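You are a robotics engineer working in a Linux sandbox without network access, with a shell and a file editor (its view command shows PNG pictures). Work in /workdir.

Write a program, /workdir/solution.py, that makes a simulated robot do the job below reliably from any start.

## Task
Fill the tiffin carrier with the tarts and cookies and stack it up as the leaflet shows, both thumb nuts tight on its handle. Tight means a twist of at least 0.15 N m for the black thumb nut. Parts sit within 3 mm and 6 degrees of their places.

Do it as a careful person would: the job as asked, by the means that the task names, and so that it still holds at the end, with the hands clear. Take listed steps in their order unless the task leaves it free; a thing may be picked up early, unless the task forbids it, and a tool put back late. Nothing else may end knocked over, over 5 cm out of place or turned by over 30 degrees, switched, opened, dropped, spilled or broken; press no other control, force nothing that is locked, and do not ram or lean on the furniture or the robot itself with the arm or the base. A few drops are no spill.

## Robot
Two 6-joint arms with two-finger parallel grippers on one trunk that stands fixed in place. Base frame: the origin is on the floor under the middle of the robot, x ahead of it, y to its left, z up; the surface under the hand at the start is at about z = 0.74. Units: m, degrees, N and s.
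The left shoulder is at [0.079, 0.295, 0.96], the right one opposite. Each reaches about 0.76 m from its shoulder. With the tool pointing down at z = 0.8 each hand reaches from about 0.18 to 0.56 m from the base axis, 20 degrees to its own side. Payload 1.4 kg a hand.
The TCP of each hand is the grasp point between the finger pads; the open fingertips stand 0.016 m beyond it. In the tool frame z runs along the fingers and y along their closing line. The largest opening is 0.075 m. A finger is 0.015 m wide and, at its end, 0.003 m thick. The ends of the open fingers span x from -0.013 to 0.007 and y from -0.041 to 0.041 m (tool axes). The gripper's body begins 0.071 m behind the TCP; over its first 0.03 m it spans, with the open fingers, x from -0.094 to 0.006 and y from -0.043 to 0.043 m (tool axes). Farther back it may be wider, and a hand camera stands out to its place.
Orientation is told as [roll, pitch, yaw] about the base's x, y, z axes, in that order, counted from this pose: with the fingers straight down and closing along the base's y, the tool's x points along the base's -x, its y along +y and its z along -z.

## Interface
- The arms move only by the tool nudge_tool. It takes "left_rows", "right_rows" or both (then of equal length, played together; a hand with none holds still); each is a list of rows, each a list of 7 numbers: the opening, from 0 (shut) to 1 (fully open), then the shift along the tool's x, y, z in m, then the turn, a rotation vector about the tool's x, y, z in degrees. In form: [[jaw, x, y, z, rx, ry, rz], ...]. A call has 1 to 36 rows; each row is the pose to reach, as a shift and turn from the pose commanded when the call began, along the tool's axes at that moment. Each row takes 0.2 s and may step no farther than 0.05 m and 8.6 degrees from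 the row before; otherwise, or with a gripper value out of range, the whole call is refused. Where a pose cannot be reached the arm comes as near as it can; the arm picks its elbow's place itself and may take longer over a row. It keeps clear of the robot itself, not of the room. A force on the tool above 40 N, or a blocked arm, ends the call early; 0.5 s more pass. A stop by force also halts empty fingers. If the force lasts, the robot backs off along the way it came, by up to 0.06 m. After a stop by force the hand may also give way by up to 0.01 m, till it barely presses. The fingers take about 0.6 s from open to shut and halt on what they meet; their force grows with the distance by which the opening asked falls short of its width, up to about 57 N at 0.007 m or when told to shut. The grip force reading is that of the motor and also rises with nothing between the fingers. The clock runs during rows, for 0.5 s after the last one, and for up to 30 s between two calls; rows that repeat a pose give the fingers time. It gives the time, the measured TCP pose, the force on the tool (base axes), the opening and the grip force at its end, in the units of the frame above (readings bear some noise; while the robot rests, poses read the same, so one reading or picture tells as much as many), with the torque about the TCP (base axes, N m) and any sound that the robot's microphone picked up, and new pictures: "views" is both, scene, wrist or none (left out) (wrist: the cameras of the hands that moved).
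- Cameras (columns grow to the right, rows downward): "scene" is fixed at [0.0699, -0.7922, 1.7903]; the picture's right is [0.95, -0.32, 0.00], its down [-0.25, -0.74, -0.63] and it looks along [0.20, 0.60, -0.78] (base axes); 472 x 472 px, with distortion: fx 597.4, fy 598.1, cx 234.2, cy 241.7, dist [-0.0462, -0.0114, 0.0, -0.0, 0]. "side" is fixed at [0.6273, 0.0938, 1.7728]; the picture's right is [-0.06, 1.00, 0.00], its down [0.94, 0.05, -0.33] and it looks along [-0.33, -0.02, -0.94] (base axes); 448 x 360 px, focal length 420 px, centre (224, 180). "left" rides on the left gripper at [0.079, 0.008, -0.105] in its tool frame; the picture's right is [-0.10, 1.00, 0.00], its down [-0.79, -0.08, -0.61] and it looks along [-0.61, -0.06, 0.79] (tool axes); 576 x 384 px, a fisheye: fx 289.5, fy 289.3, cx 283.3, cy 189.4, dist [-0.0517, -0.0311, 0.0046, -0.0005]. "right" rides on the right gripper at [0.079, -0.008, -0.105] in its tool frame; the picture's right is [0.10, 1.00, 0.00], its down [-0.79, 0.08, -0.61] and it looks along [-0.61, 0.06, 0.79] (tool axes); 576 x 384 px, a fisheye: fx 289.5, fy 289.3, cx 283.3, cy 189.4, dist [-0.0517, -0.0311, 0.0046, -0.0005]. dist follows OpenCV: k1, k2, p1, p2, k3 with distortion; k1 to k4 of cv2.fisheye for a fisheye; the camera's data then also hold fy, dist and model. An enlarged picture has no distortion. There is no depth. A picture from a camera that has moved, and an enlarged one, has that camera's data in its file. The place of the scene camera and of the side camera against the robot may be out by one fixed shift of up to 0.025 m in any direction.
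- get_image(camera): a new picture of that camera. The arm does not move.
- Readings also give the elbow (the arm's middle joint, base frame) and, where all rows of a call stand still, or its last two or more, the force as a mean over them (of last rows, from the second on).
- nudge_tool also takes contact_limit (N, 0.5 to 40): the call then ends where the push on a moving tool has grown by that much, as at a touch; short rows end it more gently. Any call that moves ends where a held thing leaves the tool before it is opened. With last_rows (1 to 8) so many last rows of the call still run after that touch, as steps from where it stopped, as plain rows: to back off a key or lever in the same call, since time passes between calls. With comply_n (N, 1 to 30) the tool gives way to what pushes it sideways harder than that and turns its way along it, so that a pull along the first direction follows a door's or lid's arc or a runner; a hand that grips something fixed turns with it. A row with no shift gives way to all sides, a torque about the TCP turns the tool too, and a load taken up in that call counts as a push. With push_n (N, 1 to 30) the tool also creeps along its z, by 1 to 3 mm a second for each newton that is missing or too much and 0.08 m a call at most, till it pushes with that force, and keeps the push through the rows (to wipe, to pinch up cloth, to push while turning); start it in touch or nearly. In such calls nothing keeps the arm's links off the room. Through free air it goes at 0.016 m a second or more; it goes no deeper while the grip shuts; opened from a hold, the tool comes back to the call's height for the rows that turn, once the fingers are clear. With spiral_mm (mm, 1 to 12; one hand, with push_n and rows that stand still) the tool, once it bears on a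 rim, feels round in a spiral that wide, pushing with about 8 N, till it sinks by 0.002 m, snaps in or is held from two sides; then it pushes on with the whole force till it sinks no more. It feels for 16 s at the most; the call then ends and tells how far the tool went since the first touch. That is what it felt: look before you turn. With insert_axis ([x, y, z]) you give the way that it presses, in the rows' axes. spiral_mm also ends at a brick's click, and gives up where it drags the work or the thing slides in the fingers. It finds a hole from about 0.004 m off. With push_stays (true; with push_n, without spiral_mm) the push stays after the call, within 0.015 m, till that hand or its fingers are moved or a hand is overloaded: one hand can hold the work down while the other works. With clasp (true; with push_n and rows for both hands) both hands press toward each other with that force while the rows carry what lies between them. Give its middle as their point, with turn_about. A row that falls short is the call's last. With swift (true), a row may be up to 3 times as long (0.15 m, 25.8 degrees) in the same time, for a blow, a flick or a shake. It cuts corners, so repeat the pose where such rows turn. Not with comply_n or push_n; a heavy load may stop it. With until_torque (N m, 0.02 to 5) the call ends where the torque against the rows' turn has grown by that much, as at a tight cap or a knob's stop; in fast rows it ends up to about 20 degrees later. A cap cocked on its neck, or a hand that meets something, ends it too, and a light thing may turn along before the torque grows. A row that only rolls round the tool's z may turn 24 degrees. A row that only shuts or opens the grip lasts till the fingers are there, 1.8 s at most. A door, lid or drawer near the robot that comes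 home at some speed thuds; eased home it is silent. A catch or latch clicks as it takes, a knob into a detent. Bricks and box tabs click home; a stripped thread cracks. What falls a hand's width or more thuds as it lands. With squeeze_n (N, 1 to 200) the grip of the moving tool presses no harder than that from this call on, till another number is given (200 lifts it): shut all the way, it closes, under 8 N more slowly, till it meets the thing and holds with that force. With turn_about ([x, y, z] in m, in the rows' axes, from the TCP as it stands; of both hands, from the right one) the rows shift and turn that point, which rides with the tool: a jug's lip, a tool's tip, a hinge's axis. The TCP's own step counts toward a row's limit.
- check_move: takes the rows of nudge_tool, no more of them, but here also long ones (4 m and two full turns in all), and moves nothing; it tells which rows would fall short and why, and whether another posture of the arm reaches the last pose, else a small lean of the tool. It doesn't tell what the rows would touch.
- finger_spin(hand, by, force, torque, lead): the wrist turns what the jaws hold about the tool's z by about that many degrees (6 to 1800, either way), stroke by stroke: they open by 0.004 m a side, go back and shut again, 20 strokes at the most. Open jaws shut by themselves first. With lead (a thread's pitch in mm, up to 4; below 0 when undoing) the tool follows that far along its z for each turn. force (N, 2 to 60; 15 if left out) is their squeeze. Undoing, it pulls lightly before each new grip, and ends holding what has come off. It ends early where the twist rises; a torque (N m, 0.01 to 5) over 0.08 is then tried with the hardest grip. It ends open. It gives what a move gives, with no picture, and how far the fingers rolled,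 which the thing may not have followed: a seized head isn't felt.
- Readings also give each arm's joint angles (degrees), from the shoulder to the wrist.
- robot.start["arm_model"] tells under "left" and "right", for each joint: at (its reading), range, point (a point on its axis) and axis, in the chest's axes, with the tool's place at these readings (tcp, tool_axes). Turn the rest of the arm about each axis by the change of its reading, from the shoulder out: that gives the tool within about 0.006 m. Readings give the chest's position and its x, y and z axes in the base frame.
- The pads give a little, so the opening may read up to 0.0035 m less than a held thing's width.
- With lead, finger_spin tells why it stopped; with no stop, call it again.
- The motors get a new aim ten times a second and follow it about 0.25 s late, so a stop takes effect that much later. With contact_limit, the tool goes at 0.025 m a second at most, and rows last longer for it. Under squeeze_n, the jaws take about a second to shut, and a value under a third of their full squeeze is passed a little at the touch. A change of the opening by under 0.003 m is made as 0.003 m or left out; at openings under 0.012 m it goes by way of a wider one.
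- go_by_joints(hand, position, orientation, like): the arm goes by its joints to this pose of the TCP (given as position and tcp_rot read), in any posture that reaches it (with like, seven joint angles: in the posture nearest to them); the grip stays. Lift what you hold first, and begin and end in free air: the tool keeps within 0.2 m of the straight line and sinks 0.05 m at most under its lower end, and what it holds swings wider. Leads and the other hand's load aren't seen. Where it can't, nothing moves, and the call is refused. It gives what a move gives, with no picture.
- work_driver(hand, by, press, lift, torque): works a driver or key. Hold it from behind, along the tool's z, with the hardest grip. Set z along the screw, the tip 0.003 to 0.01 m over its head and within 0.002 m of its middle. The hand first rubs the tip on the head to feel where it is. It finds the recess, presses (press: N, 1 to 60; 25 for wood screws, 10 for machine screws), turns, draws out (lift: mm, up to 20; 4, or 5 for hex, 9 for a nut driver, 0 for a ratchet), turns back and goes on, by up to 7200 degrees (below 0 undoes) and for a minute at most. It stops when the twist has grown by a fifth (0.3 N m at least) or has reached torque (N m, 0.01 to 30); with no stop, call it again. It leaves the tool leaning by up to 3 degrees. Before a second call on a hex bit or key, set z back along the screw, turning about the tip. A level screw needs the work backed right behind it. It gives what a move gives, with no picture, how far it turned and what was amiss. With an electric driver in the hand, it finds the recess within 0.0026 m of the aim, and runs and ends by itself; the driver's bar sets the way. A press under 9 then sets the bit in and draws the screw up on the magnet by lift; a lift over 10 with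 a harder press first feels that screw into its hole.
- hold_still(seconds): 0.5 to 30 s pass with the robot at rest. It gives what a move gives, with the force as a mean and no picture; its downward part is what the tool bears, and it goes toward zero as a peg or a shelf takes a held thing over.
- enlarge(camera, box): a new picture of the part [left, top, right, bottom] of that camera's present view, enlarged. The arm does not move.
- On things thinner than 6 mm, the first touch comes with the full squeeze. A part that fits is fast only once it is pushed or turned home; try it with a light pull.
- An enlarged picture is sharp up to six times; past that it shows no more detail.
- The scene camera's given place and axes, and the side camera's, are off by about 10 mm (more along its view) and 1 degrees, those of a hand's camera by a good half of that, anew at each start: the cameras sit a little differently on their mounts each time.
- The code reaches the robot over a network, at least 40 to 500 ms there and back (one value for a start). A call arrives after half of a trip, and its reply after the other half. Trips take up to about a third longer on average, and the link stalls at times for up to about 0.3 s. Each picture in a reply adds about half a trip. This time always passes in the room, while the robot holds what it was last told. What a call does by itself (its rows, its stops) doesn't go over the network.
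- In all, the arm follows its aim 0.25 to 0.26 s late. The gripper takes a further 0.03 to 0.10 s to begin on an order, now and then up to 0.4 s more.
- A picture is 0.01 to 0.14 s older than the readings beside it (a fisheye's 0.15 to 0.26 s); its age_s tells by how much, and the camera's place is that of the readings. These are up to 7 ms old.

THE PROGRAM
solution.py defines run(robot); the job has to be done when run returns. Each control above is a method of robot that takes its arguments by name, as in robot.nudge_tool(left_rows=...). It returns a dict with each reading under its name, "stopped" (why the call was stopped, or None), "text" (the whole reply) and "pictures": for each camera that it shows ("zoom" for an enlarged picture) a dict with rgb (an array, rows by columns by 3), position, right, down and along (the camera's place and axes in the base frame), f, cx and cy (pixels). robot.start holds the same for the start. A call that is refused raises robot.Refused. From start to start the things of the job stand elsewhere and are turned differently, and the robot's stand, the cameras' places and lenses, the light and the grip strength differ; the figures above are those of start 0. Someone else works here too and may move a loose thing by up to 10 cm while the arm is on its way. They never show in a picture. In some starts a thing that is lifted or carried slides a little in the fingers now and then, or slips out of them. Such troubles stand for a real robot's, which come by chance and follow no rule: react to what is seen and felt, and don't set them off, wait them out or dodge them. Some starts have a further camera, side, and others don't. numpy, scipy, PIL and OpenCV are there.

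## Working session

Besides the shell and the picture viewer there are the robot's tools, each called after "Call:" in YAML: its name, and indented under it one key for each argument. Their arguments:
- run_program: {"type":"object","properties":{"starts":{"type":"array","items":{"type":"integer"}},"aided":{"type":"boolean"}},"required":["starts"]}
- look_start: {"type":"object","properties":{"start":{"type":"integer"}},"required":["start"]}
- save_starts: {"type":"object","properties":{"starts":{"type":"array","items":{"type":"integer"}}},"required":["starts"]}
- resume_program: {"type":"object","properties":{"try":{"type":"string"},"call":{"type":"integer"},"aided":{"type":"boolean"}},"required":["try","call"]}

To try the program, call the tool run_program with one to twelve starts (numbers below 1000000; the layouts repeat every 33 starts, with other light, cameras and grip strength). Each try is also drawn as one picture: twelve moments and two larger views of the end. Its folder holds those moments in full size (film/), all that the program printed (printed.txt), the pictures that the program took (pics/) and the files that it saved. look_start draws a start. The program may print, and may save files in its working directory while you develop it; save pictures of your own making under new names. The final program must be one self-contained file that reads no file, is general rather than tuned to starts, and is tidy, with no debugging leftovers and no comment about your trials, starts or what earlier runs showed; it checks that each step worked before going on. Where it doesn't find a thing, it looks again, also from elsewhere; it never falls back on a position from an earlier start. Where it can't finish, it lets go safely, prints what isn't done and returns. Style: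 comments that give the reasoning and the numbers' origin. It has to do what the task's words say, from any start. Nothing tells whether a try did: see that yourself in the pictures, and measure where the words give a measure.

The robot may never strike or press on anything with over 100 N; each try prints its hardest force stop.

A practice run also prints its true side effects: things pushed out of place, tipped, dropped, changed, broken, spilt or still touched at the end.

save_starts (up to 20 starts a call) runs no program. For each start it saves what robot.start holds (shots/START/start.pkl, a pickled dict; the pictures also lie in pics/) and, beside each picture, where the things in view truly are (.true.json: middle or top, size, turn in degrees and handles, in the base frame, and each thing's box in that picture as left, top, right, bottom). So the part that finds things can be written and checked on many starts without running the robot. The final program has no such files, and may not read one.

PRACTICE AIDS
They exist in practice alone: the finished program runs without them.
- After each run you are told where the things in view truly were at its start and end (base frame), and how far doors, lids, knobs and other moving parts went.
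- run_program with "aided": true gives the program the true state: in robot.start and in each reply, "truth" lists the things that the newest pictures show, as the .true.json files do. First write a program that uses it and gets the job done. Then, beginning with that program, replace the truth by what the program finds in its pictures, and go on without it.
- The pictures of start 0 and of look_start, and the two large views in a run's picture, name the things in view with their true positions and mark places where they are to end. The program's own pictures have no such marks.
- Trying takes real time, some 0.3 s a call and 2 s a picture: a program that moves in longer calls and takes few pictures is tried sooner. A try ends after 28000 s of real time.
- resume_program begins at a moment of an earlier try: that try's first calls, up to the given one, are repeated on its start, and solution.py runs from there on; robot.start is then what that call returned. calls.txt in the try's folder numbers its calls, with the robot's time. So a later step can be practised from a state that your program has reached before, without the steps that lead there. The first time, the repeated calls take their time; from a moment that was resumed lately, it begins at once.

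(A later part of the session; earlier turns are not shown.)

```bash
cd /workdir; cat dev/x31.py; tail -n 12 runs/058_start258/log.txt | cut -c1-220; tail -n 12 runs/058_start225/log.txt | cut -c1-220
```

```text
def run(robot):
    J = make(robot); J.first_survey()
    far = min(J.loose, key=lambda t: norm(t.middle[:2] - [.705, .014]))
    if norm(far.middle[:2] - [.705, .014]) < .01:
        J.seat_base(); checkpoint(J)
        for k in range(8):
            try:
                move, last = J.next_move(far, [raised(T, LEVELS['pink']) for T in COMPARTMENTS], 39 * MM)
                if not move.arm: log('no move'); break
                got = J.pick(far, move); log('PICK', got, f1(pos(far.T) * 1000), move.arm.reply[move.arm.side + '_joint angles'])
                if got:
                    if last: move = J.move_aside(far, [Move(0.0, move.arm, move.arm.grasp)])
                    J.put_down(move.arm, move.end); break
            except Failed as e: log('ERR', e); break
        return
    def st(arm): return '%.1f/%.1f' % (arm.width * 1000, arm.reply[arm.side + '_grip_force'])
    ps = sorted([t for t in J.loose if t.kind == 'pastry' and t.doubt < .1], key=lambda t: norm(pos(t.T)[:2] - MIDDLE)); n = 0
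    for t in ps:
        if n >= 42: break
        try:
            t.examined = True; ms = J.takes(t, t.T)
            if not ms or ms[0].cost > 12: continue
            m = ms[0]; arm, g = m.arm, m.grasp; t.T = m.start
            J.go(arm, raised(t.T @ g.T, HOVER), g.opening)
            if not J.look_at_part(arm, t): continue
            arm.follow([raised(t.T @ g.T, CLOSE)], pace=.01, shake=True, rest=0)
            if not J.look_at_part(arm, t): continue
            P = t.T @ g.T; arm.follow([P], pace=.01, shake=True, rest=0); arm.settle(P, within=1.4 * MM)
            log('VAR', t.name, arm.side)
            for k in range(7):
                n0 = N(); arm.open_exactly(in_step(g.opening, g.width)); w0 = arm.width; tries = (N() - n0) // 2
                t0 = arm.reply['t']; arm.grip(0, squeeze_n=1.9); out = [st(arm), '%.1fs' % (arm.reply['t'] - t0)]; light = arm.width > .0263
                arm.follow([raised(P, .01)], pace=.012, squeeze_n=1); out.append(st(arm))
                for j in range(4 * light): arm.follow([raised(P, .01 + .02 * (j % 2 == 0))], pace=.01, shake=True); out.append(st(arm))
                arm.follow([raised(P, .001)], pace=.01, rest=1); out.append(st(arm))
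                arm.grip(g.opening); log('RES', tries, '%.2f' % (w0 * 1000), *out); n += 1
            arm.follow([raised(arm.T, .045)])
        except (Failed, robot.Refused) as e:
            log('ERR', e)
def print(*a, **k): log(*a)
      in hand -2.3 1.3 1.7 -0.7 -0.8 -0.7
   80 fit base 0.54 d -0.2 0.2 0.3 0.1 0.1 0.0
      in hand -2.2 1.5 1.3 -0.8 -0.7 -0.7
   82 grip 17.0 -> 16.8 F 0.8
   85 fit base 0.60 d 4.1 -2.9 2.9 -0.1 0.1 -0.8
 85 pick cashew at 705.9 11.1 740.0 lean 0 left cost 153.8 yaw -25 tilt 55 -> 402.3 155.8 814.9 lean 0 yaw -11 tilt 55
   88 examine cashew doubt 0.04 -> chocolate lean 83 score 0.05 lead 0.02 d -2.1 5.5 4.5 (0.4s)
   94 examine cashew doubt 0.04 -> cashew lean 1 score 0.68 lead 0.38 d -2.0 4.0 4.4 (0.4s)
PICK False 704.0 15.3 744.4 [-46.6, -0.6, 0.0, 106.8, 78.3, 91.1, 1.9]
 94 pick cashew at 704.0 15.3 744.4 lean 1 left cost 67.8 yaw -24 tilt 55 -> 316.0 -23.9 740.0 lean 0 yaw -55 tilt 55
   101 fit cashew 0.64 d 3.0 -4.6 -8.4 -0.5 -0.1 -0.0
ERR the left hand fell short of its goal
   65 fit base 0.73 d 0.6 1.0 3.0 -0.1 -0.2 -0.2
   67 fit base 0.72 d -0.0 0.1 -0.4 -0.1 -0.3 -0.1
   69 grip 0.0 -> 5.5 F 55.0
   71 fit base 0.72 d 3.3 0.6 -0.3 0.3 -1.0 1.3
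      in hand -2.6 1.2 2.5 -0.9 -1.0 -1.3
   75 fit base 0.71 d 0.1 0.2 -0.2 0.2 0.1 -0.2
      in hand -2.7 1.4 2.7 -1.0 -0.9 -1.1
   77 grip 17.0 -> 16.6 F 0.7
   79 fit base 0.69 d 3.0 -1.6 2.0 -0.2 -0.0 -0.3
 79 pick cashew at 706.1 10.8 740.0 lean 0 left cost 154.8 yaw -25 tilt 55 -> 392.8 149.1 813.9 lean 0 yaw -25 tilt 55
  [80 nudge_tool] stopped in row 23 (left hand): the arm was blocked; the commanded pose is now the measured one
ERR the left hand was stopped on its way: stopped in row 23 (left hand): the arm was blocked; the commanded pose is now the measured one
```

```bash
cd /workdir; for s in 199 259; do echo == $s; grep -h "^RES\|^VAR" runs/058_start$s/log.txt | cut -c1-120 ; done
```

```text
== 199
VAR pineapple right
RES 6 41.00 24.7/3.9 2.0s 24.7/3.9 24.7/3.8
RES 0 41.60 26.2/2.0 2.1s 26.2/1.8 26.2/1.7
RES 6 41.00 24.7/3.2 2.0s 24.7/3.5 24.7/3.2
RES 0 41.60 23.6/5.3 2.7s 0.0/8.2 0.0/8.2
RES 6 41.00 0.0/9.1 3.7s 0.0/9.3 0.0/8.9
RES 0 41.60 0.0/0.0 3.6s 0.0/0.1 0.0/0.0
RES 0 41.40 0.0/25.0 3.7s 0.0/25.2 0.0/25.4
VAR pineapple right
RES 6 41.00 25.6/2.9 1.9s 25.6/2.5 25.6/2.9
RES 0 41.60 25.3/3.3 2.2s 25.3/3.1 25.3/3.7
RES 6 41.20 24.9/3.6 2.0s 24.9/3.5 24.9/3.9
RES 6 42.00 25.5/2.8 2.1s 25.5/2.5 25.5/2.3
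RES 0 41.40 0.0/17.4 3.7s 0.0/18.2 0.0/18.1
RES 6 41.20 0.0/27.2 3.7s 0.0/27.7 0.0/28.1
RES 6 41.80 0.0/15.8 3.7s 0.0/15.7 0.0/16.3
VAR cashew right
RES 6 41.80 25.5/2.5 2.0s 25.5/2.6 25.5/3.3
RES 0 41.40 25.3/3.2 2.1s 25.3/3.4 25.3/3.4
RES 6 41.20 24.9/3.5 2.0s 25.1/3.4 25.1/3.7
RES 6 42.00 25.6/2.9 2.1s 25.6/2.7 25.6/2.6
RES 0 41.60 25.3/3.5 2.1s 25.3/2.9 25.3/3.2
RES 6 41.20 25.1/3.3 2.0s 25.1/3.4 25.1/3.2
RES 6 41.00 23.8/5.9 2.6s 21.7/6.2 21.9/6.1
VAR pineapple right
RES 6 42.00 25.5/2.4 2.1s 25.5/2.7 25.5/3.1
RES 0 41.40 25.3/3.1 2.0s 25.3/3.6 25.3/3.0
RES 6 41.20 26.8/1.4 2.2s 26.8/2.0 26.8/2.1 26.8/2.0 26.8/1.6 26.8/1.7 26.8/1.5
RES 0 41.60 25.5/3.1 2.1s 25.5/2.6 25.5/3.1
RES 0 41.40 2.1/0.1 3.2s 0.0/44.3 0.0/44.3
RES 6 41.80 0.0/0.2 3.4s 0.0/0.1 0.0/0.1
RES 6 41.80 0.0/15.5 3.7s 0.0/15.5 0.0/15.0
VAR chocolate right
RES 0 41.60 25.3/3.2 2.1s 25.3/3.0 25.3/3.2
RES 6 41.20 25.5/2.0 2.3s 25.6/1.8 25.5/1.2
RES 0 41.40 27.0/1.6 2.0s 27.0/1.0 27.0/1.3 27.0/1.4 27.0/1.7 27.0/1.4 27.0/1.1
RES 6 42.00 26.4/2.0 2.1s 26.4/1.7 26.4/1.8 26.4/1.6 26.4/1.6 26.4/1.9 26.4/2.3
RES 0 41.40 25.1/2.8 2.0s 25.1/3.4 25.1/3.6
RES 6 41.00 23.0/5.3 2.8s 23.2/5.1 23.2/5.5
RES 6 41.00 24.9/3.6 2.1s 24.9/3.8 24.9/4.1
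VAR chocolate left
RES 6 41.00 24.7/3.4 2.1s 24.9/3.1 24.9/2.9
RES 6 42.00 27.2/1.0 2.1s 27.2/1.1 27.2/1.3 27.2/1.2 27.2/2.2 27.2/0.7 27.2/1.1
RES 6 41.00 24.9/3.2 2.1s 24.9/3.1 24.9/3.3
RES 6 41.80 23.0/5.2 2.8s 19.8/5.5 19.8/5.8
RES 0 41.60 19.6/4.7 2.5s 19.8/5.1 19.8/5.1
RES 0 41.60 23.0/1.7 2.4s 23.0/1.8 23.0/1.6
RES 6 42.00 21.1/18.1 3.0s 18.4/6.0 18.4/5.5
== 259
VAR pineapple left
RES 6 40.90 25.5/2.6 2.0s 25.5/2.9 25.5/2.6
RES 0 41.50 25.5/3.6 2.0s 25.5/3.4 25.5/3.4
RES 0 41.50 25.2/2.4 2.0s 25.2/2.5 25.2/3.0
RES 6 41.50 27.0/1.7 1.9s 27.0/1.3 27.0/2.0 27.0/1.6 27.0/1.8 27.0/1.6 27.0/2.5
RES 6 41.80 25.5/3.0 1.9s 25.5/2.8 25.5/3.3
RES 0 41.50 25.2/2.5 2.0s 25.5/2.4 25.5/2.8
RES 0 41.50 25.5/1.4 2.2s 25.8/1.3 25.5/1.3
VAR pineapple right
RES 6 40.90 23.8/4.6 2.5s 18.6/11.0 19.1/4.5
RES 6 41.20 20.0/3.6 2.4s 20.0/3.0 20.0/4.0
RES 6 40.90 20.3/1.9 2.6s 20.3/1.9 20.3/1.8
RES 2 41.50 18.8/5.9 3.0s 19.1/5.5 19.1/4.9
RES 6 41.20 20.0/3.4 2.4s 20.0/3.9 20.0/4.1
RES 6 42.00 17.7/7.0 2.9s 0.0/38.9 0.0/39.1
RES 6 41.80 0.0/12.3 3.6s 0.0/12.2 0.0/11.8
VAR chocolate right
RES 0 41.50 27.0/1.7 2.2s 27.0/1.1 27.0/1.5 27.0/1.4 27.0/1.4 27.0/1.3 27.0/1.2
RES 6 41.80 25.5/2.4 2.0s 25.5/2.6 25.5/2.9
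RES 0 41.50 25.2/3.0 2.0s 25.2/3.3 25.2/3.4
RES 6 40.90 24.9/3.1 1.9s 24.9/3.6 24.9/3.5
RES 6 41.80 25.5/2.5 2.0s 25.5/3.3 25.5/3.3
RES 0 41.50 25.2/3.1 2.0s 25.2/3.5 25.2/2.8
RES 6 41.20 24.9/3.3 2.0s 24.9/3.3 24.9/3.6
VAR cashew right
RES 6 41.80 25.5/2.9 2.0s 25.5/2.7 25.5/2.6
RES 0 41.50 26.1/1.3 1.9s 26.1/1.5 26.1/1.7
RES 6 41.50 25.2/3.2 2.0s 25.2/3.0 25.2/3.0
RES 6 41.50 25.2/2.4 2.0s 25.2/3.5 25.2/3.1
RES 6 41.20 26.7/1.4 2.2s 26.7/1.6 26.7/1.8 26.7/1.6 26.7/1.7 26.7/1.9 26.7/1.4
RES 6 41.80 25.5/3.1 2.0s 25.5/2.6 25.5/3.8
RES 0 41.50 26.1/2.5 2.2s 26.1/2.0 26.1/2.1
VAR chocolate right
RES 6 40.90 26.7/1.4 2.0s 26.7/1.6 26.7/1.9 26.7/2.2 26.7/1.7 26.7/1.8 26.7/1.6
RES 0 41.50 27.0/1.4 2.0s 27.0/1.3 27.0/2.1 27.0/1.3 27.0/1.2 27.0/1.4 27.0/1.8
RES 6 41.80 27.0/1.4 2.2s 27.0/1.4 27.0/0.8 27.0/0.6 27.0/1.1 27.0/1.7 27.0/1.4
RES 6 41.20 26.7/1.6 1.8s 26.7/1.7 26.7/1.8 26.7/1.4 26.7/2.5 26.7/1.9 26.7/1.8
RES 0 41.50 25.2/3.2 2.0s 25.2/3.3 25.2/3.2
RES 3 41.50 25.2/3.3 2.0s 25.2/3.4 25.2/3.1
RES 6 41.20 25.2/3.7 2.0s 25.2/3.6 25.2/3.2
VAR cashew right
RES 6 41.20 24.9/3.2 2.0s 24.9/3.4 24.9/3.4
RES 6 41.80 25.5/2.9 2.0s 25.5/2.8 25.5/2.6
RES 0 41.50 25.2/2.8 2.0s 25.2/2.7 25.2/2.6
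RES 6 41.20 24.9/3.4 2.0s 24.9/2.7 24.9/3.1
RES 6 40.90 24.9/3.3 2.0s 24.9/3.5 24.9/3.5
RES 6 41.80 27.3/2.2 2.0s 27.3/1.6 27.3/1.8 27.3/1.2 27.3/1.4 27.3/1.6 27.3/1.6
RES 6 41.20 24.9/3.8 2.0s 24.9/2.7 24.9/3.8
```

```bash
cd /workdir; diff -r /tmp/src057 src; wc -l src/*
```

```text
diff -r /tmp/src057/d_arm.py src/d_arm.py
197a198,205
>     def open_exactly(self, opening):
>         """The fingers stop up to 0.7 mm off, anew each time, and make no step under 3 mm; so they go in and out till it is right."""
>         for _ in range(6):
>             if abs(self.width - opening) < 0.23 * MM:
>                 break
>             self.grip(opening - 5 * MM)
>             self.grip(opening)
> 
diff -r /tmp/src057/e_grasp.py src/e_grasp.py
7c7
<     def __init__(self, point, yaw, tilt, depth, width, spare, roll=0.0, cost=0.0):
---
>     def __init__(self, point, yaw, tilt, depth, width, spare, roll=0.0, cost=0.0, short=False):
11a12
>         self.short = short  # the tips don't get to the part's middle, so they can only push it
23c24
<     The tips get as far beyond the part's middle as they can; short of it, only friction keeps the part between them.
---
>     The tips get as far beyond the part's middle as they can.
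25,27c26,28
<     return [Grasp(turn(z=yaw)[:3, :3] @ [beyond, 0, z], yaw, tilt, 0, width, 12, cost=cost) for yaw in (-5, 0, 5)
<             for tilt, z, beyond, cost in ((50, 11, 3.5, 6), (55, 15, 4, 11), (55, 15, 1.5, 21), (55, 15, -1, 33),
<                                           (55, 15, -3.5, 47), (55, 15, -6.5, 63), (55, 15, -9.5, 80))]
---
>     kinds = [(50, 11, 3.5, 6)] + [(55, 15, beyond, 35 - 6 * beyond) for beyond in (4, 1.5, -1, -3, -5, -7, -10, -14)]
>     return [Grasp(turn(z=yaw)[:3, :3] @ [beyond, 0, z], yaw, tilt, 0, width, 12, cost=cost, short=beyond < 0)
>             for yaw in (-5, 0, 5) for tilt, z, beyond, cost in kinds]
58a60,63
> # The fingers shut by a further 3 mm or more whenever a hold falls under 0.6 of the set squeeze. That can dent a
> # pastry, so once it is held the squeeze is set to its least.
> CARRYING = {"pastry": {"squeeze_n": 1}}
> STRIDE = 1.62 * MM  # under a light squeeze the fingers shut by so much a tick, and stop at the end of one
66a72,76
> 
> 
> def in_step(opening, width):
>     """The opening near this one from which the last stride ends 2.5 mm into a pastry; less makes too light a hold."""
>     return opening - math.remainder(opening - width + 2.5 * MM, STRIDE)
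diff -r /tmp/src057/i_hand.py src/i_hand.py
109c109
<         """Take the thing up. Gives False, with nothing touched, if a look calls for a new plan."""
---
>         """Take the thing up. Gives False, with the hand empty, if a new plan is called for."""
115a116,117
>         if thing.kind == "pastry":
>             arm.open_exactly(in_step(arm.opening, grasp.width))
127a130,132
>         if grasp.short:
>             self.sweep(arm, thing)
>             return False
136c141
<         arm.follow([lifted(arm.T, HOVER)], pace=0.012)
---
>         arm.follow([lifted(arm.T, HOVER)], pace=0.012, **CARRYING.get(thing.kind, {}))
138a144,152
> 
>     def sweep(self, arm, thing):
>         """Shutting would squeeze the part out of reach. A turn of the waist pushes it 20 mm aside, nearer to the other arm."""
>         start, way = arm.angles, np.eye(6)[0] * (1 if arm.side == "right" else -1)
>         pushed, backed = (arm.pose_at(start + way * degrees) for degrees in (2.1, 1.7))  # a degree is 12.5 mm out there
>         thing.T = shift(*unit(pos(pushed) - pos(arm.T)) * 20 * MM) @ thing.T
>         arm.follow([pushed], pace=0.004, rest=2)
>         arm.follow([backed, arm.within_reach(lifted(backed, HOVER))], pace=0.008, rest=0, shake=True)
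>         thing.examined = self.look_at_part(arm, thing)
   125 src/a_geom.py
   215 src/b_shapes.py
   256 src/c_view.py
   238 src/d_arm.py
   149 src/e_grasp.py
   501 src/f_find.py
   164 src/g_room.py
   122 src/h_plan.py
   270 src/i_hand.py
   185 src/j_job.py
   214 src/k_nuts.py
    90 src/l_run.py
  2529 total
```

```bash
cd /workdir; cat /tmp/holds.py | head -60; OMP_NUM_THREADS=1 python /tmp/holds.py 2>&1 | tail -40 | cut -c1-200
```

```text
import glob,re,numpy as np,collections
H=[]
for d in sorted(glob.glob('runs/04[6-9]_*')+glob.glob('runs/05[4-7]_*')):
    try: L=open(d+'/calls.log').read().split('\n')
    except: continue
    if d[5:8]=='048': continue
    cur={}
    for l in L:
        m=re.match(r'(\d+) (\w+) rows (\d+) pos .* F \[(.*?)\] w (\S+) gf (\S+) ?(.*)',l)
        if not m: continue
        n,s,w,g=int(m[1]),m[2],float(m[5]),float(m[6])
        if "'squeeze_n': 1.9" in m[7] or "'squeeze_n': 1.8" in m[7]:
            cur[s]=[d[5:],n,[w],[g],[n],[eval(m[4])]]; H.append(cur[s]); continue
        if s in cur:
            if w>cur[s][2][0]+3 or w>31 or w<12: del cur[s]
            else: cur[s][2].append(w); cur[s][3].append(g); cur[s][4].append(n); cur[s][5].append(eval(m[4]))
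print(len(H))
bins=collections.defaultdict(list)
for h in H: bins[min(max(round(h[2][0]*2)/2,21),28)].append(h)
for b in sorted(bins):
    hs=bins[b]; re_=[h for h in hs if min(h[2])<h[2][0]-1]
    print(b,len(hs),'meanF %.2f'%np.mean([np.mean(h[3][:4]) for h in hs]),'reclose',len(re_),[min(h[2]) for h in re_][:14])
for h in H:
    if min(h[2])<h[2][0]-1 and h[2][0]>24:
        k=next(i for i,w in enumerate(h[2]) if w<h[2][0]-1)
        print(h[0],h[4][k],'k',k,'w',h[2][0],'->',h[2][k],'meanF %.2f'%np.mean(h[3][:k]),'F after %.1f'%h[3][k],'force',h[5][k])
22.5 6 meanF 5.05 reclose 2 [20.7, 18.6]
23.0 8 meanF 5.54 reclose 1 [20.3]
23.5 19 meanF 5.27 reclose 1 [22.1]
24.0 21 meanF 4.92 reclose 0 []
24.5 87 meanF 3.64 reclose 1 [18.6]
25.0 346 meanF 3.27 reclose 4 [23.1, 20.1, 21.1, 21.6]
25.5 107 meanF 2.79 reclose 1 [23.8]
26.0 31 meanF 1.82 reclose 0 []
26.5 176 meanF 1.73 reclose 5 [22.0, 12.9, 12.2, 22.9, 25.4]
27.0 89 meanF 1.45 reclose 10 [23.8, 17.8, 24.4, 19.4, 23.7, 23.9, 23.8, 23.7, 23.9, 19.6]
27.5 12 meanF 1.28 reclose 3 [22.9, 26.0, 23.8]
28 7 meanF 1.53 reclose 4 [26.4, 25.2, 14.8, 22.3]
047_start101 223 k 1 w 25.0 -> 23.1 meanF 3.00 F after 6.3 force (-0.2, -0.4, -2.2)
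047_start102 830 k 9 w 27.4 -> 22.9 meanF 1.17 F after 5.1 force (0.0, 0.2, -0.9)
047_start104 290 k 1 w 24.3 -> 22.8 meanF 3.70 F after 14.3 force (1.8, 1.5, -1.3)
047_start126 134 k 2 w 26.6 -> 22.8 meanF 1.55 F after 7.4 force (1.6, -0.6, -0.2)
047_start126 337 k 2 w 26.6 -> 12.9 meanF 1.00 F after 0.1 force (-6.9, 0.0, -0.6)
049_start138 855 k 1 w 27.3 -> 26.0 meanF 0.90 F after 2.1 force (-0.5, 0.8, -0.6)
049_start141 689 k 7 w 27.0 -> 23.8 meanF 1.43 F after 5.4 force (-3.9, 4.8, 8.5)
049_start141 843 k 1 w 30.2 -> 26.4 meanF 2.20 F after 2.2 force (-0.2, -0.3, -1.3)
049_start141 1084 k 7 w 26.4 -> 12.2 meanF 1.80 F after 0.0 force (2.4, -0.8, -0.4)
049_start141 1155 k 1 w 28.7 -> 25.2 meanF 1.10 F after 2.9 force (0.0, -0.3, -0.6)
049_start142 715 k 1 w 24.9 -> 20.1 meanF 13.30 F after 6.6 force (-0.4, -0.5, -1.8)
049_start156 1042 k 1 w 27.0 -> 17.8 meanF 1.20 F after 0.1 force (-0.9, 1.5, -2.5)
055_start186 497 k 3 w 26.6 -> 22.9 meanF 1.53 F after 13.9 force (-0.8, -2.0, -0.9)
055_start186 1016 k 1 w 27.8 -> 14.8 meanF 1.10 F after 0.1 force (2.3, 1.4, -0.6)
055_start194 680 k 1 w 25.1 -> 21.1 meanF 3.00 F after 15.1 force (-3.4, 1.6, -0.1)
056_start166 102 k 1 w 25.4 -> 23.8 meanF 2.20 F after 3.6 force (9.8, 3.0, 0.1)
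056_start186 808 k 1 w 27.0 -> 24.4 meanF 1.50 F after 4.1 force (-0.6, -0.5, -1.9)
056_start199 203 k 11 w 27.0 -> 19.4 meanF 1.29 F after 1.0 force (-3.5, -3.3, -0.1)
056_start203 474 k 8 w 27.3 -> 23.8 meanF 1.24 F after 5.0 force (0.1, 1.4, 0.4)
056_start209 232 k 4 w 26.9 -> 23.7 meanF 1.47 F after 5.2 force (-0.1, 0.1, 0.1)
056_start220 177 k 3 w 26.7 -> 25.4 meanF 1.43 F after 2.2 force (-1.2, 0.0, -0.4)
056_start220 270 k 3 w 27.0 -> 23.9 meanF 1.17 F after 4.8 force (-0.1, 0.5, 0.1)
057_start238 494 k 5 w 27.0 -> 23.8 meanF 1.42 F after 5.0 force (0.1, -0.9, 2.3)
057_start253 282 k 4 w 27.1 -> 23.7 meanF 1.35 F after 5.7 force (0.9, 0.1, 0.1)
057_start253 510 k 2 w 27.1 -> 23.9 meanF 1.50 F after 4.7 force (1.3, -0.8, -3.0)
057_start253 655 k 12 w 26.9 -> 19.6 meanF 1.27 F after 5.7 force (3.0, 3.2, 0.7)
057_start253 1117 k 1 w 29.0 -> 22.3 meanF 1.80 F after 2.1 force (-0.2, 0.2, -1.4)
057_start256 353 k 1 w 24.9 -> 21.6 meanF 3.20 F after 5.6 force (-0.7, -0.5, -1.2)
```

```bash
cd /workdir; cat src/i_hand.py
```

```text
# ---------------------------------------------------------------------------------------------
# Picking up and setting down, each step checked by eye.
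# ---------------------------------------------------------------------------------------------
SEEN = 0.35  # true fits have edges under 0.5 to 0.9 of their outline, false ones under less than 0.3


def turned_to_eyes(thing, view, others):
    """A round part suits most of its outline at any turn. If its eyes are clearly elsewhere, this gives it turned there."""
    def scored(yaw, reach):
        T = thing.T @ turn(z=yaw)
        X, along = thing.at(T).outline(view, others)
        out, steps = norm(X[:, :2]) > 58 * MM, np.outer(span(reach, 0.5), np.r_[0, 0, 0, T[:3, 2]])
        found = search(T, [(view, (X[out], along[out]))], pos(T), steps, 0.7 * MM, keep=1) if out.sum() >= 25 else []
        return [(thing.at(moved(T, pos(T), d)), score) for d, score in found]

    # The eyes score 0.4 to 0.8 where they are, and no other turn comes out 0.2 ahead of the true one.
    now = [score for _, score in scored(0, 1) if score < 0.4]
    return best_of([found for yaw in range(0, 180, 12) for found in scored(yaw, 6)], max(now[0] + 0.2, 0.4)) if now else []


def refit(thing, view, spread, steps, others=(), least=SEEN):
    """Fit the thing to the view (spread in mm and degrees); it stays as it was if the view doesn't bear it out."""
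    spread = np.multiply(spread, [MM, MM, MM, 1, 1, 1])
    T, support = fit(thing, [view], spread, others, steps)
    if support > least and thing.kind in ("base", "tier", "lid"):
        for turned in turned_to_eyes(thing.at(T), view, others):
            T, support = fit(turned, [view], spread, others)
    if support > least:
        thing.T = T
    return support > least


def squashed(arm):
    """The pastry in the hand: it is as narrow as the opening along the closing line, and else keeps its shape."""
    pastry, way = arm.load, arm.held[1, :3]
    squash = np.eye(4)
    squash[:3, :3] -= max(1 - arm.width / arm.grasp.width, 0) * np.outer(way, way)
    squash[:2] *= 0.987 if pastry.name == "pineapple" else 1  # as measured, this kind is a little narrower
    return Thing(pastry.name, pastry.kind, pastry.T, Shape(Placed(pastry.shape.solids[0], squash)))


class Handler(Planner):
    def refit_standing(self, thing, view, others=None, just_seen=False):
        """Refit a part that stands where it was last seen.

        From another posture it seems up to 8 mm off, in height too; if just seen from near here, by a third of that.
        """
        others = others or self.neighbours(thing, view)
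        if not thing.small:
            thing.T = levelled(thing.T) if lean(thing.T) < 4 else thing.T
            return any(refit(thing, view, [k * 5, k * 5, k * 4, 0.7, 0.7, 3], steps_around(view, thing.middle, k * 9 * MM, k * 9 * MM, MM, 4.5), others)
                       for k in ((0.3, 1, 2) if just_seen else (1, 2)))
        steps = steps_around(view, thing.middle, 12 * MM, 6 * MM, MM)
        if lean(thing.T) > 9:
            return refit(thing, view, [4, 4, 4, 3, 3, 3], steps, others)
        thing.T = levelled(thing.T)
        if self.in_carrier(thing):  # there the carrier, in the same picture, tells the floor's height
            thing.T[2, 3] = self.floor_under(thing)
            return refit(thing, view, [5, 5, 0.3, 0.5, 0.5, 0.5], grid(span(9 * MM, MM), span(9 * MM, MM), [0], [0], [0], [0]), others)
        return refit(thing, view, [4, 4, 4, 1, 1, 1], steps, others)

    def refit_carrier(self, view, just_seen=False):
        before, inside = self.carrier.T, [t for t in self.loose if t is not view.arm.load and self.in_carrier(t)]
        if not self.refit_standing(self.carrier, view, just_seen=just_seen):
            raise Lost("the carrier is not at its place")
        for part in inside:
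            part.T = self.carrier.T @ inv(before) @ part.T
        return view

    def look_at_carrier(self, arm, thing):
        """A view of a thing with the carrier's parts at about its height; the carrier is refitted to it."""
        points = self.carrier.balls()[:, :3]
        below = np.maximum(thing.middle[2] - points[:, 2], points[:, 2] - thing.middle[2] + 0.01)
        return self.refit_carrier(arm.look(np.r_[thing.corners(8 * MM), points[below < max(below.min() + 0.02, 0.045)]]))

    def look_at_part(self, arm, thing):
        """Refit a standing part to a new picture, and tell whether it is there."""
        inside = thing.small and self.in_carrier(thing)
        return self.refit_standing(thing, self.look_at_carrier(arm, thing) if inside else arm.look(thing.corners(10 * MM)))

    def inspect(self, arm, thing):
        """Find out what a part is and how it lies, if need be from further sides; forget it if there is none."""
        found, viewpoints = [], self.viewpoints(thing.middle)
        judge, least = (examine, 0.3) if thing.small else (examine_large, 0.45)
        while arm:
            view = arm.look(thing.corners(14 * MM))
            found.append(judge(thing, view, self.neighbours(thing, view)))
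            seen, score, lead = max(found, key=lambda f: f[1] + min(f[2], 0.15))
            if score > 0.5 and lead > 0.08 or len(found) == (3 if score > least - 0.05 else 2):
                break
            last = arm.T[:3, 1]
            arm, pose = next((found for found in viewpoints if found[1][:3, 1] @ last < 0.8), (None, None))
            if arm:
                self.go(arm, pose, OPEN)
        # What looked doubtful from afar has to be seen clearly, or from two sides.
        if score > 0.5 or score > least and (thing.doubt <= SURE or sum(f[1] > least for f in found) > 1):
            # One that seems sunk into the table has been taken for farther off than it is.
            seen = max(seen, resting(seen, TABLE - 2 * MM), key=lambda t: t.T[2, 3])
            thing.name, thing.T, thing.examined, thing.doubt = seen.name, seen.T, True, 0.0
            return
        self.loose.remove(thing)
        self.mirages.append(thing.middle[:2])
        if thing.doubt < SURE:
            raise Lost("the %s is not at its place" % thing.name)

    def pick(self, thing, move):
        """Take the thing up. Gives False, with the hand empty, if a new plan is called for."""
        arm, grasp = move.arm, move.grasp
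        thing.T = move.start
        self.go(arm, lifted(thing.T @ grasp.T, HOVER), self.opening_for(thing, grasp))
        if not thing.examined:
            self.inspect(arm, thing)
            return False
        if thing.kind == "pastry":
            arm.open_exactly(in_step(arm.opening, grasp.width))
        for height in (CLOSE + 8 * MM, CLOSE / 2, 0.0) if self.is_cramped(thing) else (CLOSE, 0.0):  # first over the wall's rim
            if not self.look_at_part(arm, thing):
                arm.snags.append(arm.angles)  # if it has not been moved, something hides it from here
                arm.follow([lifted(arm.T, HOVER - CLOSE)])
                thing.examined = False
                return False
            grasp = self.revised(arm, thing, grasp)
            goal = lifted(thing.T @ grasp.T, height)
            if not arm.follow([goal], pace=0.01, rest=0, shake=True):
                raise Failed("the hand met something over the %s" % thing.name)
            arm.confirm(goal, 14 * MM)
            arm.settle(goal, within=2.5 * MM if height == CLOSE else 1.4 * MM)
        if grasp.short:
            self.sweep(arm, thing)
            return False
        if thing.small:
            self.look_at_part(arm, thing)  # its size tells best how far off it is, and a grip spoils that
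        arm.grasp, arm.origin, arm.looks = grasp, thing.T, 1
        arm.grip(0, squeeze_n=SQUEEZE.get(thing.kind, 200))
        if not arm.holds():
            arm.grip(self.opening_for(thing, grasp))
            raise Failed("the fingers did not close on the %s" % thing.name)
        arm.load, arm.held = thing, inv(arm.T) @ thing.T
        arm.follow([lifted(arm.T, HOVER)], pace=0.012, **CARRYING.get(thing.kind, {}))
        self.check_load(arm, arm.look(thing.corners(10 * MM)))
        return True

    def sweep(self, arm, thing):
        """Shutting would squeeze the part out of reach. A turn of the waist pushes it 20 mm aside, nearer to the other arm."""
        start, way = arm.angles, np.eye(6)[0] * (1 if arm.side == "right" else -1)
        pushed, backed = (arm.pose_at(start + way * degrees) for degrees in (2.1, 1.7))  # a degree is 12.5 mm out there
        thing.T = shift(*unit(pos(pushed) - pos(arm.T)) * 20 * MM) @ thing.T
        arm.follow([pushed], pace=0.004, rest=2)
        arm.follow([backed, arm.within_reach(lifted(backed, HOVER))], pace=0.008, rest=0, shake=True)
        thing.examined = self.look_at_part(arm, thing)

    def check_load(self, arm, view):
        """See that the part is in the hand, and how; where something hides it, the fingers still feel it."""
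        if not arm.holds():
            raise Lost("the %s is no longer in the hand" % arm.load.name)
        if not self.refit_load(arm, view, 6 * MM):
            self.refit_load(arm, view, 12 * MM)

    def refit_load(self, arm, view, reach):
        """Find the part in the hand, where it may have slid by up to reach."""
        thing = arm.load
        seen = squashed(arm) if thing.kind == "pastry" else thing.at(thing.T)
        spin = {"pastry": 6, "nut": 0.5}.get(thing.kind, 3)
        steps = steps_around(view, thing.middle, reach, 6 * MM, MM, 0 if thing.small else 3)
        if not refit(seen, view, [3, 3, 3, spin, spin, spin], steps, self.neighbours(thing, view)):
            return False
        if thing.small:
            # Its tilt is seen too roughly to steer by, and its distance is told only by its size. For a pastry the
            # mean of all looks is taken; a nut, whose sides the fingers hide, keeps the distance it had before the grip.
            arm.looks += 1
            d, sight = seen.middle - thing.middle, unit(thing.middle - view.eye)
            seen.T = shift(*(d - (d @ sight) * sight * (1 - (thing.kind == "pastry") / arm.looks))) @ thing.T
        thing.T, arm.held = seen.T, inv(arm.T) @ seen.T
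        return True

    def let_go(self, arm):
        """Open the fingers no wider than it takes, and rise. Spread against a tier's walls, they would take it along."""
        in_tier, arm.load = arm.load.kind == "pastry" and self.in_carrier(arm.load), None
        arm.grip(arm.grasp.parting)
        top, narrow = lifted(arm.T, HOVER), arm.grasp.parting - 3.2 * MM  # the least step that the fingers make is 3 mm
        if arm.width < arm.grasp.parting - 0.9 * MM:
            arm.grip(min(arm.width, narrow))
        elif in_tier:
            arm.follow([lifted(arm.T, 12 * MM)], pace=0.008, rest=0)  # now the tips are over the pastry's rim
            arm.grip(narrow)
        arm.follow([top], pace=0.01, rest=0, shake=True)

    def put_down(self, arm, place):
        """Set the part in the hand on the table, having seen that the place is still bare."""
        thing = arm.load
        self.go(arm, raised(place, HOVER) @ inv(arm.held))
        view = arm.look(np.r_[thing.corners(8 * MM), thing.at(place).corners(15 * MM)])
        self.check_load(arm, view)
        points = ground(0)[footprint([thing.at(place)], 6 * MM) & self.bare]
        for other in self.things():
            points = points[~other.shape.hides(apply(inv(other.T), points), apply(inv(other.T), view.eye))]
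        points = points[sees_well(view, points)]
        # A part that has come there would colour over 200 square mm.
        if len(points) and (norm(tint_at(view, points)[:, :2]) > 0.2).sum() * CELL ** 2 > 200 * MM ** 2:
            self.bare = self.bare & ~footprint([thing.at(place)], 0)
            raise Lost("something lies where the %s was to go" % thing.name)
        # The hand's height is known to some 5 mm here. A small part had better fall by that than be pressed by it.
        arm.follow([raised(place, 3 * MM * thing.small) @ inv(arm.held)], pace=0.008, rest=2)
        self.let_go(arm)
        thing.T, thing.examined = place, not thing.small

    def set_aside(self, thing, move):
        """Make a move from one place on the table to another."""
        if not self.pick(thing, move):
            thing.examined = True
            raise Lost("the %s is not at its place" % thing.name)
        self.put_down(move.arm, move.end)

    def choose(self, name, awkward=()):
        """The part of this name to be taken next, or else the small part most likely to have been misnamed."""
        named = [t for t in self.loose if t.name == name]
        if named:
            return min(named, key=lambda t: (not self.in_carrier(t), t in awkward, not t.examined, t.doubt))
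        doubtful = [t for t in self.loose if t.small and not t.examined and t.doubt > SURE / 2 and name not in LARGE]
        if not doubtful:
            raise Lost("no %s is to be seen" % name)
        return max(doubtful, key=lambda t: t.doubt)

    def next_move(self, thing, places, rise):
        """The next move of a part on its way to one of these places in the carrier, and whether that gets it there."""
        if self.in_carrier(thing):
            places = sorted(places, key=lambda place: norm(pos(self.carrier.T @ place) - pos(thing.T)))[:1]
        takes = self.takes(thing, thing.T)
        ends = np.concatenate([self.carrier.T @ place @ SYMMETRIES[thing.kind] for place in places])
        direct = self.best_move(thing, takes, ends, rise)
        if not thing.examined and takes:
            return direct if direct.arm else takes[0], False
        if direct.cost > 17 + 20 * self.in_carrier(thing):  # two easy moves and the trouble of the second cost about that much
            aside = self.move_aside(thing, takes, ends, rise)
            if aside.cost + 7 < direct.cost:
                return aside, False
        return direct, True

    def make_room(self, thing):
        """The nearest loose part that may be in the way of a hand going for the thing, and a move that takes it away."""
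        for other in sorted(self.loose, key=lambda t: norm(t.middle - thing.middle))[1:]:
            if norm(other.middle - thing.middle) < 0.15 and other.doubt < SURE:
                move = self.move_aside(other, self.takes(other, other.T))
                if move.arm:
                    return other, move
        raise Failed("no hand can bring the %s to its place" % thing.name)

    def fetch(self, name, places, rise):
        """Take up a part of this name so that it can go to one of these places in the carrier; gives the arm and the place."""
        awkward = []
        for _ in range(16):
            thing, carrier = self.choose(name, awkward), self.carrier.T
            move, last = self.next_move(thing, places, rise)
            if not move.arm and thing.doubt >= SURE:
                self.loose.remove(thing)
                continue
            if not move.arm and thing not in awkward:
                awkward.append(thing)  # taking the others first may clear the way to it
                continue
            if not move.arm:
                (thing, move), last = self.make_room(thing), False
            if self.pick(thing, move):
                if last:
                    return move.arm, inv(carrier) @ move.end
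                self.put_down(move.arm, move.end)
        raise Failed("the %s could not be taken" % name)
```

```bash
cd /workdir; cat src/d_arm.py; tail -n 14 runs/058_start258/calls.log | cut -c1-200; tail -n 4 runs/058_start225/calls.log | cut -c1-240
```

```text
# ---------------------------------------------------------------------------------------------
# The arms.
# ---------------------------------------------------------------------------------------------
JOINTS = [0, 1, 3, 4, 5, 6]  # the third of the seven readings is no joint on this arm
BENT_ELBOW = 20.0  # the elbow reads 14 degrees when straight; near that it is slow to answer
FRICTION = np.array([0.2, 0.3, 0.22, 0.22, 0.22, 0.22])  # degrees that each joint trails its aim by, as read
# A sway of the aims that dies away leaves each joint in the middle of that band; with these signs the
# joints' sways mostly cancel at the fingers.
SHAKE = np.outer([0.5, -0.5, 0.4, -0.35, 0.3, -0.25, 0.2, -0.1, 0], [1, 1, -1, 1, 1, 1])


class Kinematics:
    """A waist, three parallel pitch joints, a wrist swing and a roll; the last two axes meet."""

    def __init__(self, model, chest):
        self.at = np.array(model["at"], float)[JOINTS]
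        self.limits = np.array(model["range"], float)[JOINTS]
        self.limits[2, 0] = BENT_ELBOW
        self.points = points = np.array(model["point"], float)[JOINTS] + chest
        self.axes = unit(np.array(model["axis"], float)[JOINTS])
        self.home = shift(*(np.array(model["tcp"]) + chest))
        self.home[:3, :3] = Rotation.from_matrix(np.array(model["tool_axes"]).T).as_matrix()
        self.waist = points[0]
        wrist = points[5] + self.axes[5] * ((points[4] - points[5]) @ self.axes[5])
        self.wrist = apply(inv(self.home), wrist)
        out = np.cross(self.axes[1], UP)
        shoulder, elbow, bend, end = (complex((p - self.waist) @ out, p[2]) for p in (*points[1:4], wrist))
        self.shoulder, self.links = shoulder, (abs(elbow - shoulder), abs(bend - elbow), abs(end - bend))
        self.signs = np.sign([self.axes[0, 2], -1, 1, 1, self.axes[4] @ out, -self.axes[5, 2]])
        self.zero = np.zeros(6)
        self.zero = self.solve(self.home) - self.at

    def forward(self, angles):
        T = np.eye(4)
        for point, axis, angle in zip(self.points, self.axes, angles - self.at):
            joint = turn(*axis * angle)
            joint[:3, 3] = point - joint[:3, :3] @ point
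            T = T @ joint
        return T @ self.home

    def solve(self, T):
        """The joint angles, elbow up, for one tool pose or many; out of reach the arm is straight."""
        x, y, fingers = T[..., :3, 0], T[..., :3, 1], T[..., :3, 2]
        wrist = T[..., :3, :3] @ self.wrist + T[..., :3, 3]
        level = (wrist - self.waist) * [1, 1, 0]
        out = unit(level)
        left = np.cross(UP, out)
        swing_axis = unit(np.cross(fingers, left))
        pitch = np.arctan2(fingers[..., 2], dot(fingers, out))  # the last link points the way the fingers do
        upper, fore, last = self.links
        reach = norm(level) + 1j * wrist[..., 2] - last * np.exp(1j * pitch) - self.shoulder
        elbow = np.arccos(np.clip((abs(reach) ** 2 - upper ** 2 - fore ** 2) / (2 * upper * fore), -1, 1))
        rise = np.angle(reach) + np.arctan2(fore * np.sin(elbow), upper + fore * np.cos(elbow))
        angles = [np.arctan2(out[..., 1], out[..., 0]), rise, elbow, rise - elbow - pitch,
                  np.arcsin(dot(fingers, left)), np.arctan2(dot(y, swing_axis), -dot(x, swing_axis))]
        return np.degrees(np.stack(angles, -1)) * self.signs - self.zero


class Arm:
    """One arm with its gripper and its camera. Its poses are true ones, as far as it is calibrated."""

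    def __init__(self, robot, side):
        self.robot, self.side = robot, side
        self.kin = Kinematics(robot.start["arm_model"][side], np.array(robot.start["chest position"]))
        self.load = self.held = None  # the part in the hand, and its pose in the tool frame
        self.grasp = self.origin = None  # how it was taken, and from where
        self.looks = 0  # how often it has been seen there
        self.take(robot.start)
        self.opening = OPEN
        self.lead = np.zeros(6)  # how far each joint's aim is ahead of the joint
        self.snags = []  # postures that it could not get to, or could not see from
        self.lens = View(robot.start["pictures"][side], np.eye(4))
        self.mount = self.told_mount = inv(self.read) @ reported_camera(robot.start["pictures"][side])
        self.set_errors(np.zeros(9))

    def set_errors(self, errors):
        """Six errors of the joints' readings, and the error of the tool's place in the start posture."""
        self.errors = errors
        self.offset = shift(*(errors[6:] + pos(self.kin.home) - pos(self.kin.forward(self.kin.at + errors[:6]))))

    def find_mount(self, pictures):
        """The camera sits up to a centimetre off its told place; the fingers' outline in its pictures tells how."""
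        sides = [FINGER_CORNERS * [1, s, 1] + [0, s * self.width / 2, 0] for s in SIDES]
        lines = [line(corners[a], corners[b]) for corners in sides for a, b in FINGER_EDGES]
        outline = tuple(np.concatenate(part) for part in zip(*lines))
        seen = [(View(picture, self.told_mount), outline) for picture in pictures]
        eye, still = pos(self.told_mount), np.eye(4)
        steps = steps_around(seen[0][0], TIP, 15 * MM, 15 * MM, MM)
        spread = np.array([5 * MM] * 3 + [0.35] * 3)
        tries = [refine(shift(*d[:3]), seen, still, spread, eye, (2, 2, 1.4, 1, 1, 0.7, 0.7))
                 for d, _ in search(still, seen, eye, steps, 0.7 * MM)]
        self.mount = inv(max(tries, key=lambda t: t[1])[0]) @ self.told_mount

    def take(self, reply):
        self.read = shift(*reply[self.side + "_position"]) @ TOOL_DOWN
        self.read[:3, :3] = Rotation.from_euler("xyz", reply[self.side + "_tcp_rot"], degrees=True).as_matrix() @ self.read[:3, :3]
        self.width = reply[self.side + "_grip_width"]
        self.reply = reply
        self.take_angles(self.kin.solve(self.read))

    def take_angles(self, angles):
        self.angles = angles
        if self.load:
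            self.load.T = self.T @ self.held

    def pose_at(self, angles):
        return self.offset @ self.kin.forward(angles + self.errors[:6])

    def angles_for(self, T):
        return self.kin.solve(inv(self.offset) @ T) - self.errors[:6]

    @property
    def T(self):
        return self.pose_at(self.angles)

    def spare(self, T):
        """Degrees that each joint has to spare at T (one pose or many); those of a nearly straight elbow count for less."""
        angles = self.angles_for(T)
        return np.minimum((angles - self.kin.limits[:, 0]) * [1, 1, 0.6, 1, 1, 1], self.kin.limits[:, 1] - angles)

    def margin(self, T):
        return self.spare(T).min(-1)

    def within_reach(self, T, margin=8.0):
        """T, moved to or from the waist as far as shoulder and elbow need for this margin, and turned as far as the wrist does."""
        out = unit((pos(T) - self.kin.waist) * [1, 1, 0])
        poses = np.array([shift(*out * d) @ T for d in sorted(span(0.15, 0.005), key=abs)])
        angles = self.angles_for(poses[np.minimum(self.spare(poses)[:, 1:3].min(1), margin).argmax()])
        return self.pose_at(np.clip(angles, *(self.kin.limits + [margin, -margin]).T))

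    def call(self, name, **arguments):
        reply = getattr(self.robot, name)(**arguments)
        self.take(reply)
        return reply

    def play(self, steps, **options):
        """Play rows, given as poses relative to the tool; tells whether they ran to their end."""
        rows = [[self.opening / OPEN, *pos(S), *Rotation.from_matrix(S[:3, :3]).as_rotvec(degrees=True)] for S in steps]
        reply = self.call("nudge_tool", **{self.side + "_rows": np.round(rows, 6).tolist()}, **options)
        if self.load and "left the tool" in (reply["stopped"] or ""):
            raise Lost("the %s slipped in the fingers" % self.load.name)
        return not reply["stopped"]

    def follow(self, path, pace=0.03, rest=1, shake=False, **options):
        """Go through the poses at up to pace (m) a row, setting out and arriving gently.

        Rows are reckoned from the measured pose, so whatever the soft joints fell short by is made up.
        """
        path = [self.T, *path]
        gaps = [gap(a, b) for a, b in zip(path, path[1:])]
        rows = np.cumsum([0] + [max(norm(d[:3]) / pace, norm(d[3:]) / 7, 1e-6) for d in gaps])
        count = math.ceil(rows[-1] + min(2.4, 2 * rows[-1]))
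        strides = [min(1, 0.3 * (k + 1), 0.3 * (count - k)) for k in range(count)]
        angles = self.angles
        push = np.clip(abs(self.angles_for(path[-1]) - angles) / FRICTION - 1, 0, 1)  # small moves would overshoot
        aims = [self.kin.forward(angles + self.lead)]
        for at in np.cumsum(strides) / sum(strides) * rows[-1]:
            i = min(np.searchsorted(rows, at) - 1, len(gaps) - 1)
            before, angles = angles, self.angles_for(nudged(path[i], gaps[i] * (at - rows[i]) / (rows[i + 1] - rows[i])))
            # A joint that turns back stays put until its aim has crossed the band of its friction.
            self.lead = np.clip(self.lead + push * (angles - before), -FRICTION, FRICTION)
            aims.append(self.kin.forward(angles + self.lead))
        if shake:
            aims += [self.kin.forward(angles + sway) for sway in SHAKE]
        aims += aims[-1:] * rest
        done = all(self.play([inv(aims[i]) @ T for T in aims[i + 1:i + 37]], **options) for i in range(0, len(aims) - 1, 36))
        self.lead = np.zeros(6) if shake else np.clip(self.lead + angles - self.angles, -FRICTION, FRICTION)
        return done

    def settle(self, T, within=0.5 * MM, tries=4):
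        """Close the last millimetres to T, which friction and sag leave."""
        for _ in range(tries):
            d = gap(self.T @ shift(*TIP), T @ shift(*TIP))
            if norm(d[:3]) < within and norm(d[3:]) < 0.5:
                break
            self.follow([T], rest=0, shake=True)
            self.confirm(T, 9 * MM)

    def confirm(self, T, within):
        """Make sure that the hand has got to T; going on against what stopped it would only press harder."""
        if norm(pos(self.T) - pos(T)) > within:
            self.snags.append(self.angles_for(T))
            raise Failed("the %s hand fell short of its goal" % self.side)

    def play_poses(self, start, poses, **options):
        """Move the aim as from start through the poses; unlike follow, this keeps up any push that is on."""
        aims = [self.kin.forward(angles) for angles in self.angles_for(np.array([start, *poses]))]
        return self.play([inv(aims[0]) @ T for T in aims[1:]], **options)

    def press(self, depth):
        """Lower the aim by depth, so that the hand bears on what it meets; a depth below 0 takes that back."""
        self.play_poses(self.T, [raised(self.T, -depth * k / 4) for k in range(1, 5)])

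    def grip(self, opening, **options):
        self.opening = opening
        self.play([np.eye(4)] * 3, **options)

    def open_exactly(self, opening):
        """The fingers stop up to 0.7 mm off, anew each time, and make no step under 3 mm; so they go in and out till it is right."""
        for _ in range(6):
            if abs(self.width - opening) < 0.23 * MM:
                break
            self.grip(opening - 5 * MM)
            self.grip(opening)

    def holds(self):
        """Whether the part keeps the shut fingers apart; they give, and so does a pastry."""
        return 0.4 * self.grasp.width < self.width < self.grasp.width + 3 * MM

    def picture(self):
        return self.robot.get_image(camera=self.side)["pictures"][self.side]

    def look(self, around):
        """A view from this hand's camera, enlarged to the points around.

        A picture is older than the readings beside it, so it is taken again if the arm was still creeping.
        """
        self.lens.T = self.T @ self.mount
        u = np.clip(self.lens.project(around), 0, self.lens.size - 1)
        middle, half = (u.min(0) + u.max(0)) / 2, max(np.ptp(u, axis=0).max() / 2, 40)
        box = np.r_[np.maximum(middle - half, 0), np.minimum(middle + half, self.lens.size)].astype(int).tolist()
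        for _ in range(4):
            before, view = pos(self.T), self.view_of(self.robot.enlarge(camera=self.side, box=box)["pictures"]["zoom"], self.width)
            self.take_angles(view.angles)
            if norm(pos(self.T) - before) < 0.6 * MM:
                break
        return view

    def view_of(self, picture, opening):
        angles = self.kin.solve(reported_camera(picture) @ inv(self.told_mount))
        T = self.pose_at(angles)
        view = View(picture, T @ self.mount)
        view.arm, view.angles = self, angles
        for piece in Gripper.at(opening).seen:
            view.block(apply(T, piece))
        return view


90 left rows 36 pos [0.2015, 0.4518, 0.9766] rot [1.2, 4.2, 48.5] F [4.5, 1.5, 1.8] w 41.7 gf 0.1 
91 left rows 3 pos [0.2007, 0.4514, 0.977] rot [1.2, 4.5, 48.5] F [1.7, 0.6, 1.2] w 41.7 gf 0.1 
      follow shake off -1.3 -1.5 7.6 0.2 0.8 0.2
92 right rows 36 pos [0.6321, -0.0347, 0.8443] rot [1.1, -41.0, 28.8] F [1.0, 0.6, -0.9] w 75.0 gf 0.0 
      follow shake off -0.1 -1.8 -1.2 0.0 0.0 0.0
95 right rows 36 pos [0.2047, -0.4639, 0.9676] rot [0.0, 1.0, -50.7] F [-0.6, 0.4, -0.5] w 75.0 gf 0.0 
      follow shake off -0.2 1.8 0.5 -0.0 0.0 0.1
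96 left rows 36 pos [0.703, 0.0212, 0.8141] rot [4.3, -53.0, -28.8] F [-0.3, -0.6, 0.7] w 41.7 gf 0.1 
97 left rows 3 pos [0.6969, 0.023, 0.7943] rot [4.1, -50.8, -28.6] F [3.2, -0.5, -2.7] w 41.7 gf 0.1 
      follow shake off 1.0 0.7 -3.8 0.1 -0.0 -0.1
102 left rows 14 pos [0.6982, 0.0183, 0.7611] rot [1.8, -51.9, -26.6] F [2.7, -0.6, -2.5] w 41.7 gf 0.0 
      follow shake off -0.7 -0.0 2.9 -0.2 -0.6 0.0
103 left rows 10 pos [0.6996, 0.0188, 0.7679] rot [1.6, -52.1, -26.5] F [-2.3, 1.8, 1.9] w 41.7 gf 0.0 
      follow shake off 0.6 0.5 9.8 -0.4 -0.8 -0.0
78 left rows 16 pos [0.4208, 0.1846, 0.9133] rot [-1.8, -19.2, -1.1] F [-1.7, 0.6, -0.1] w 16.6 gf 0.0 
      follow shake off 9.5 -6.0 14.4 -1.9 -3.0 0.4
80 left rows 23 pos [0.6979, 0.0173, 0.8061] rot [2.2, -52.1, -27.0] F [2.1, 0.0, -0.7] w 41.5 gf 0.0 
      follow shake off 4.3 -3.6 14.1 -0.7 -1.5 -0.1
```

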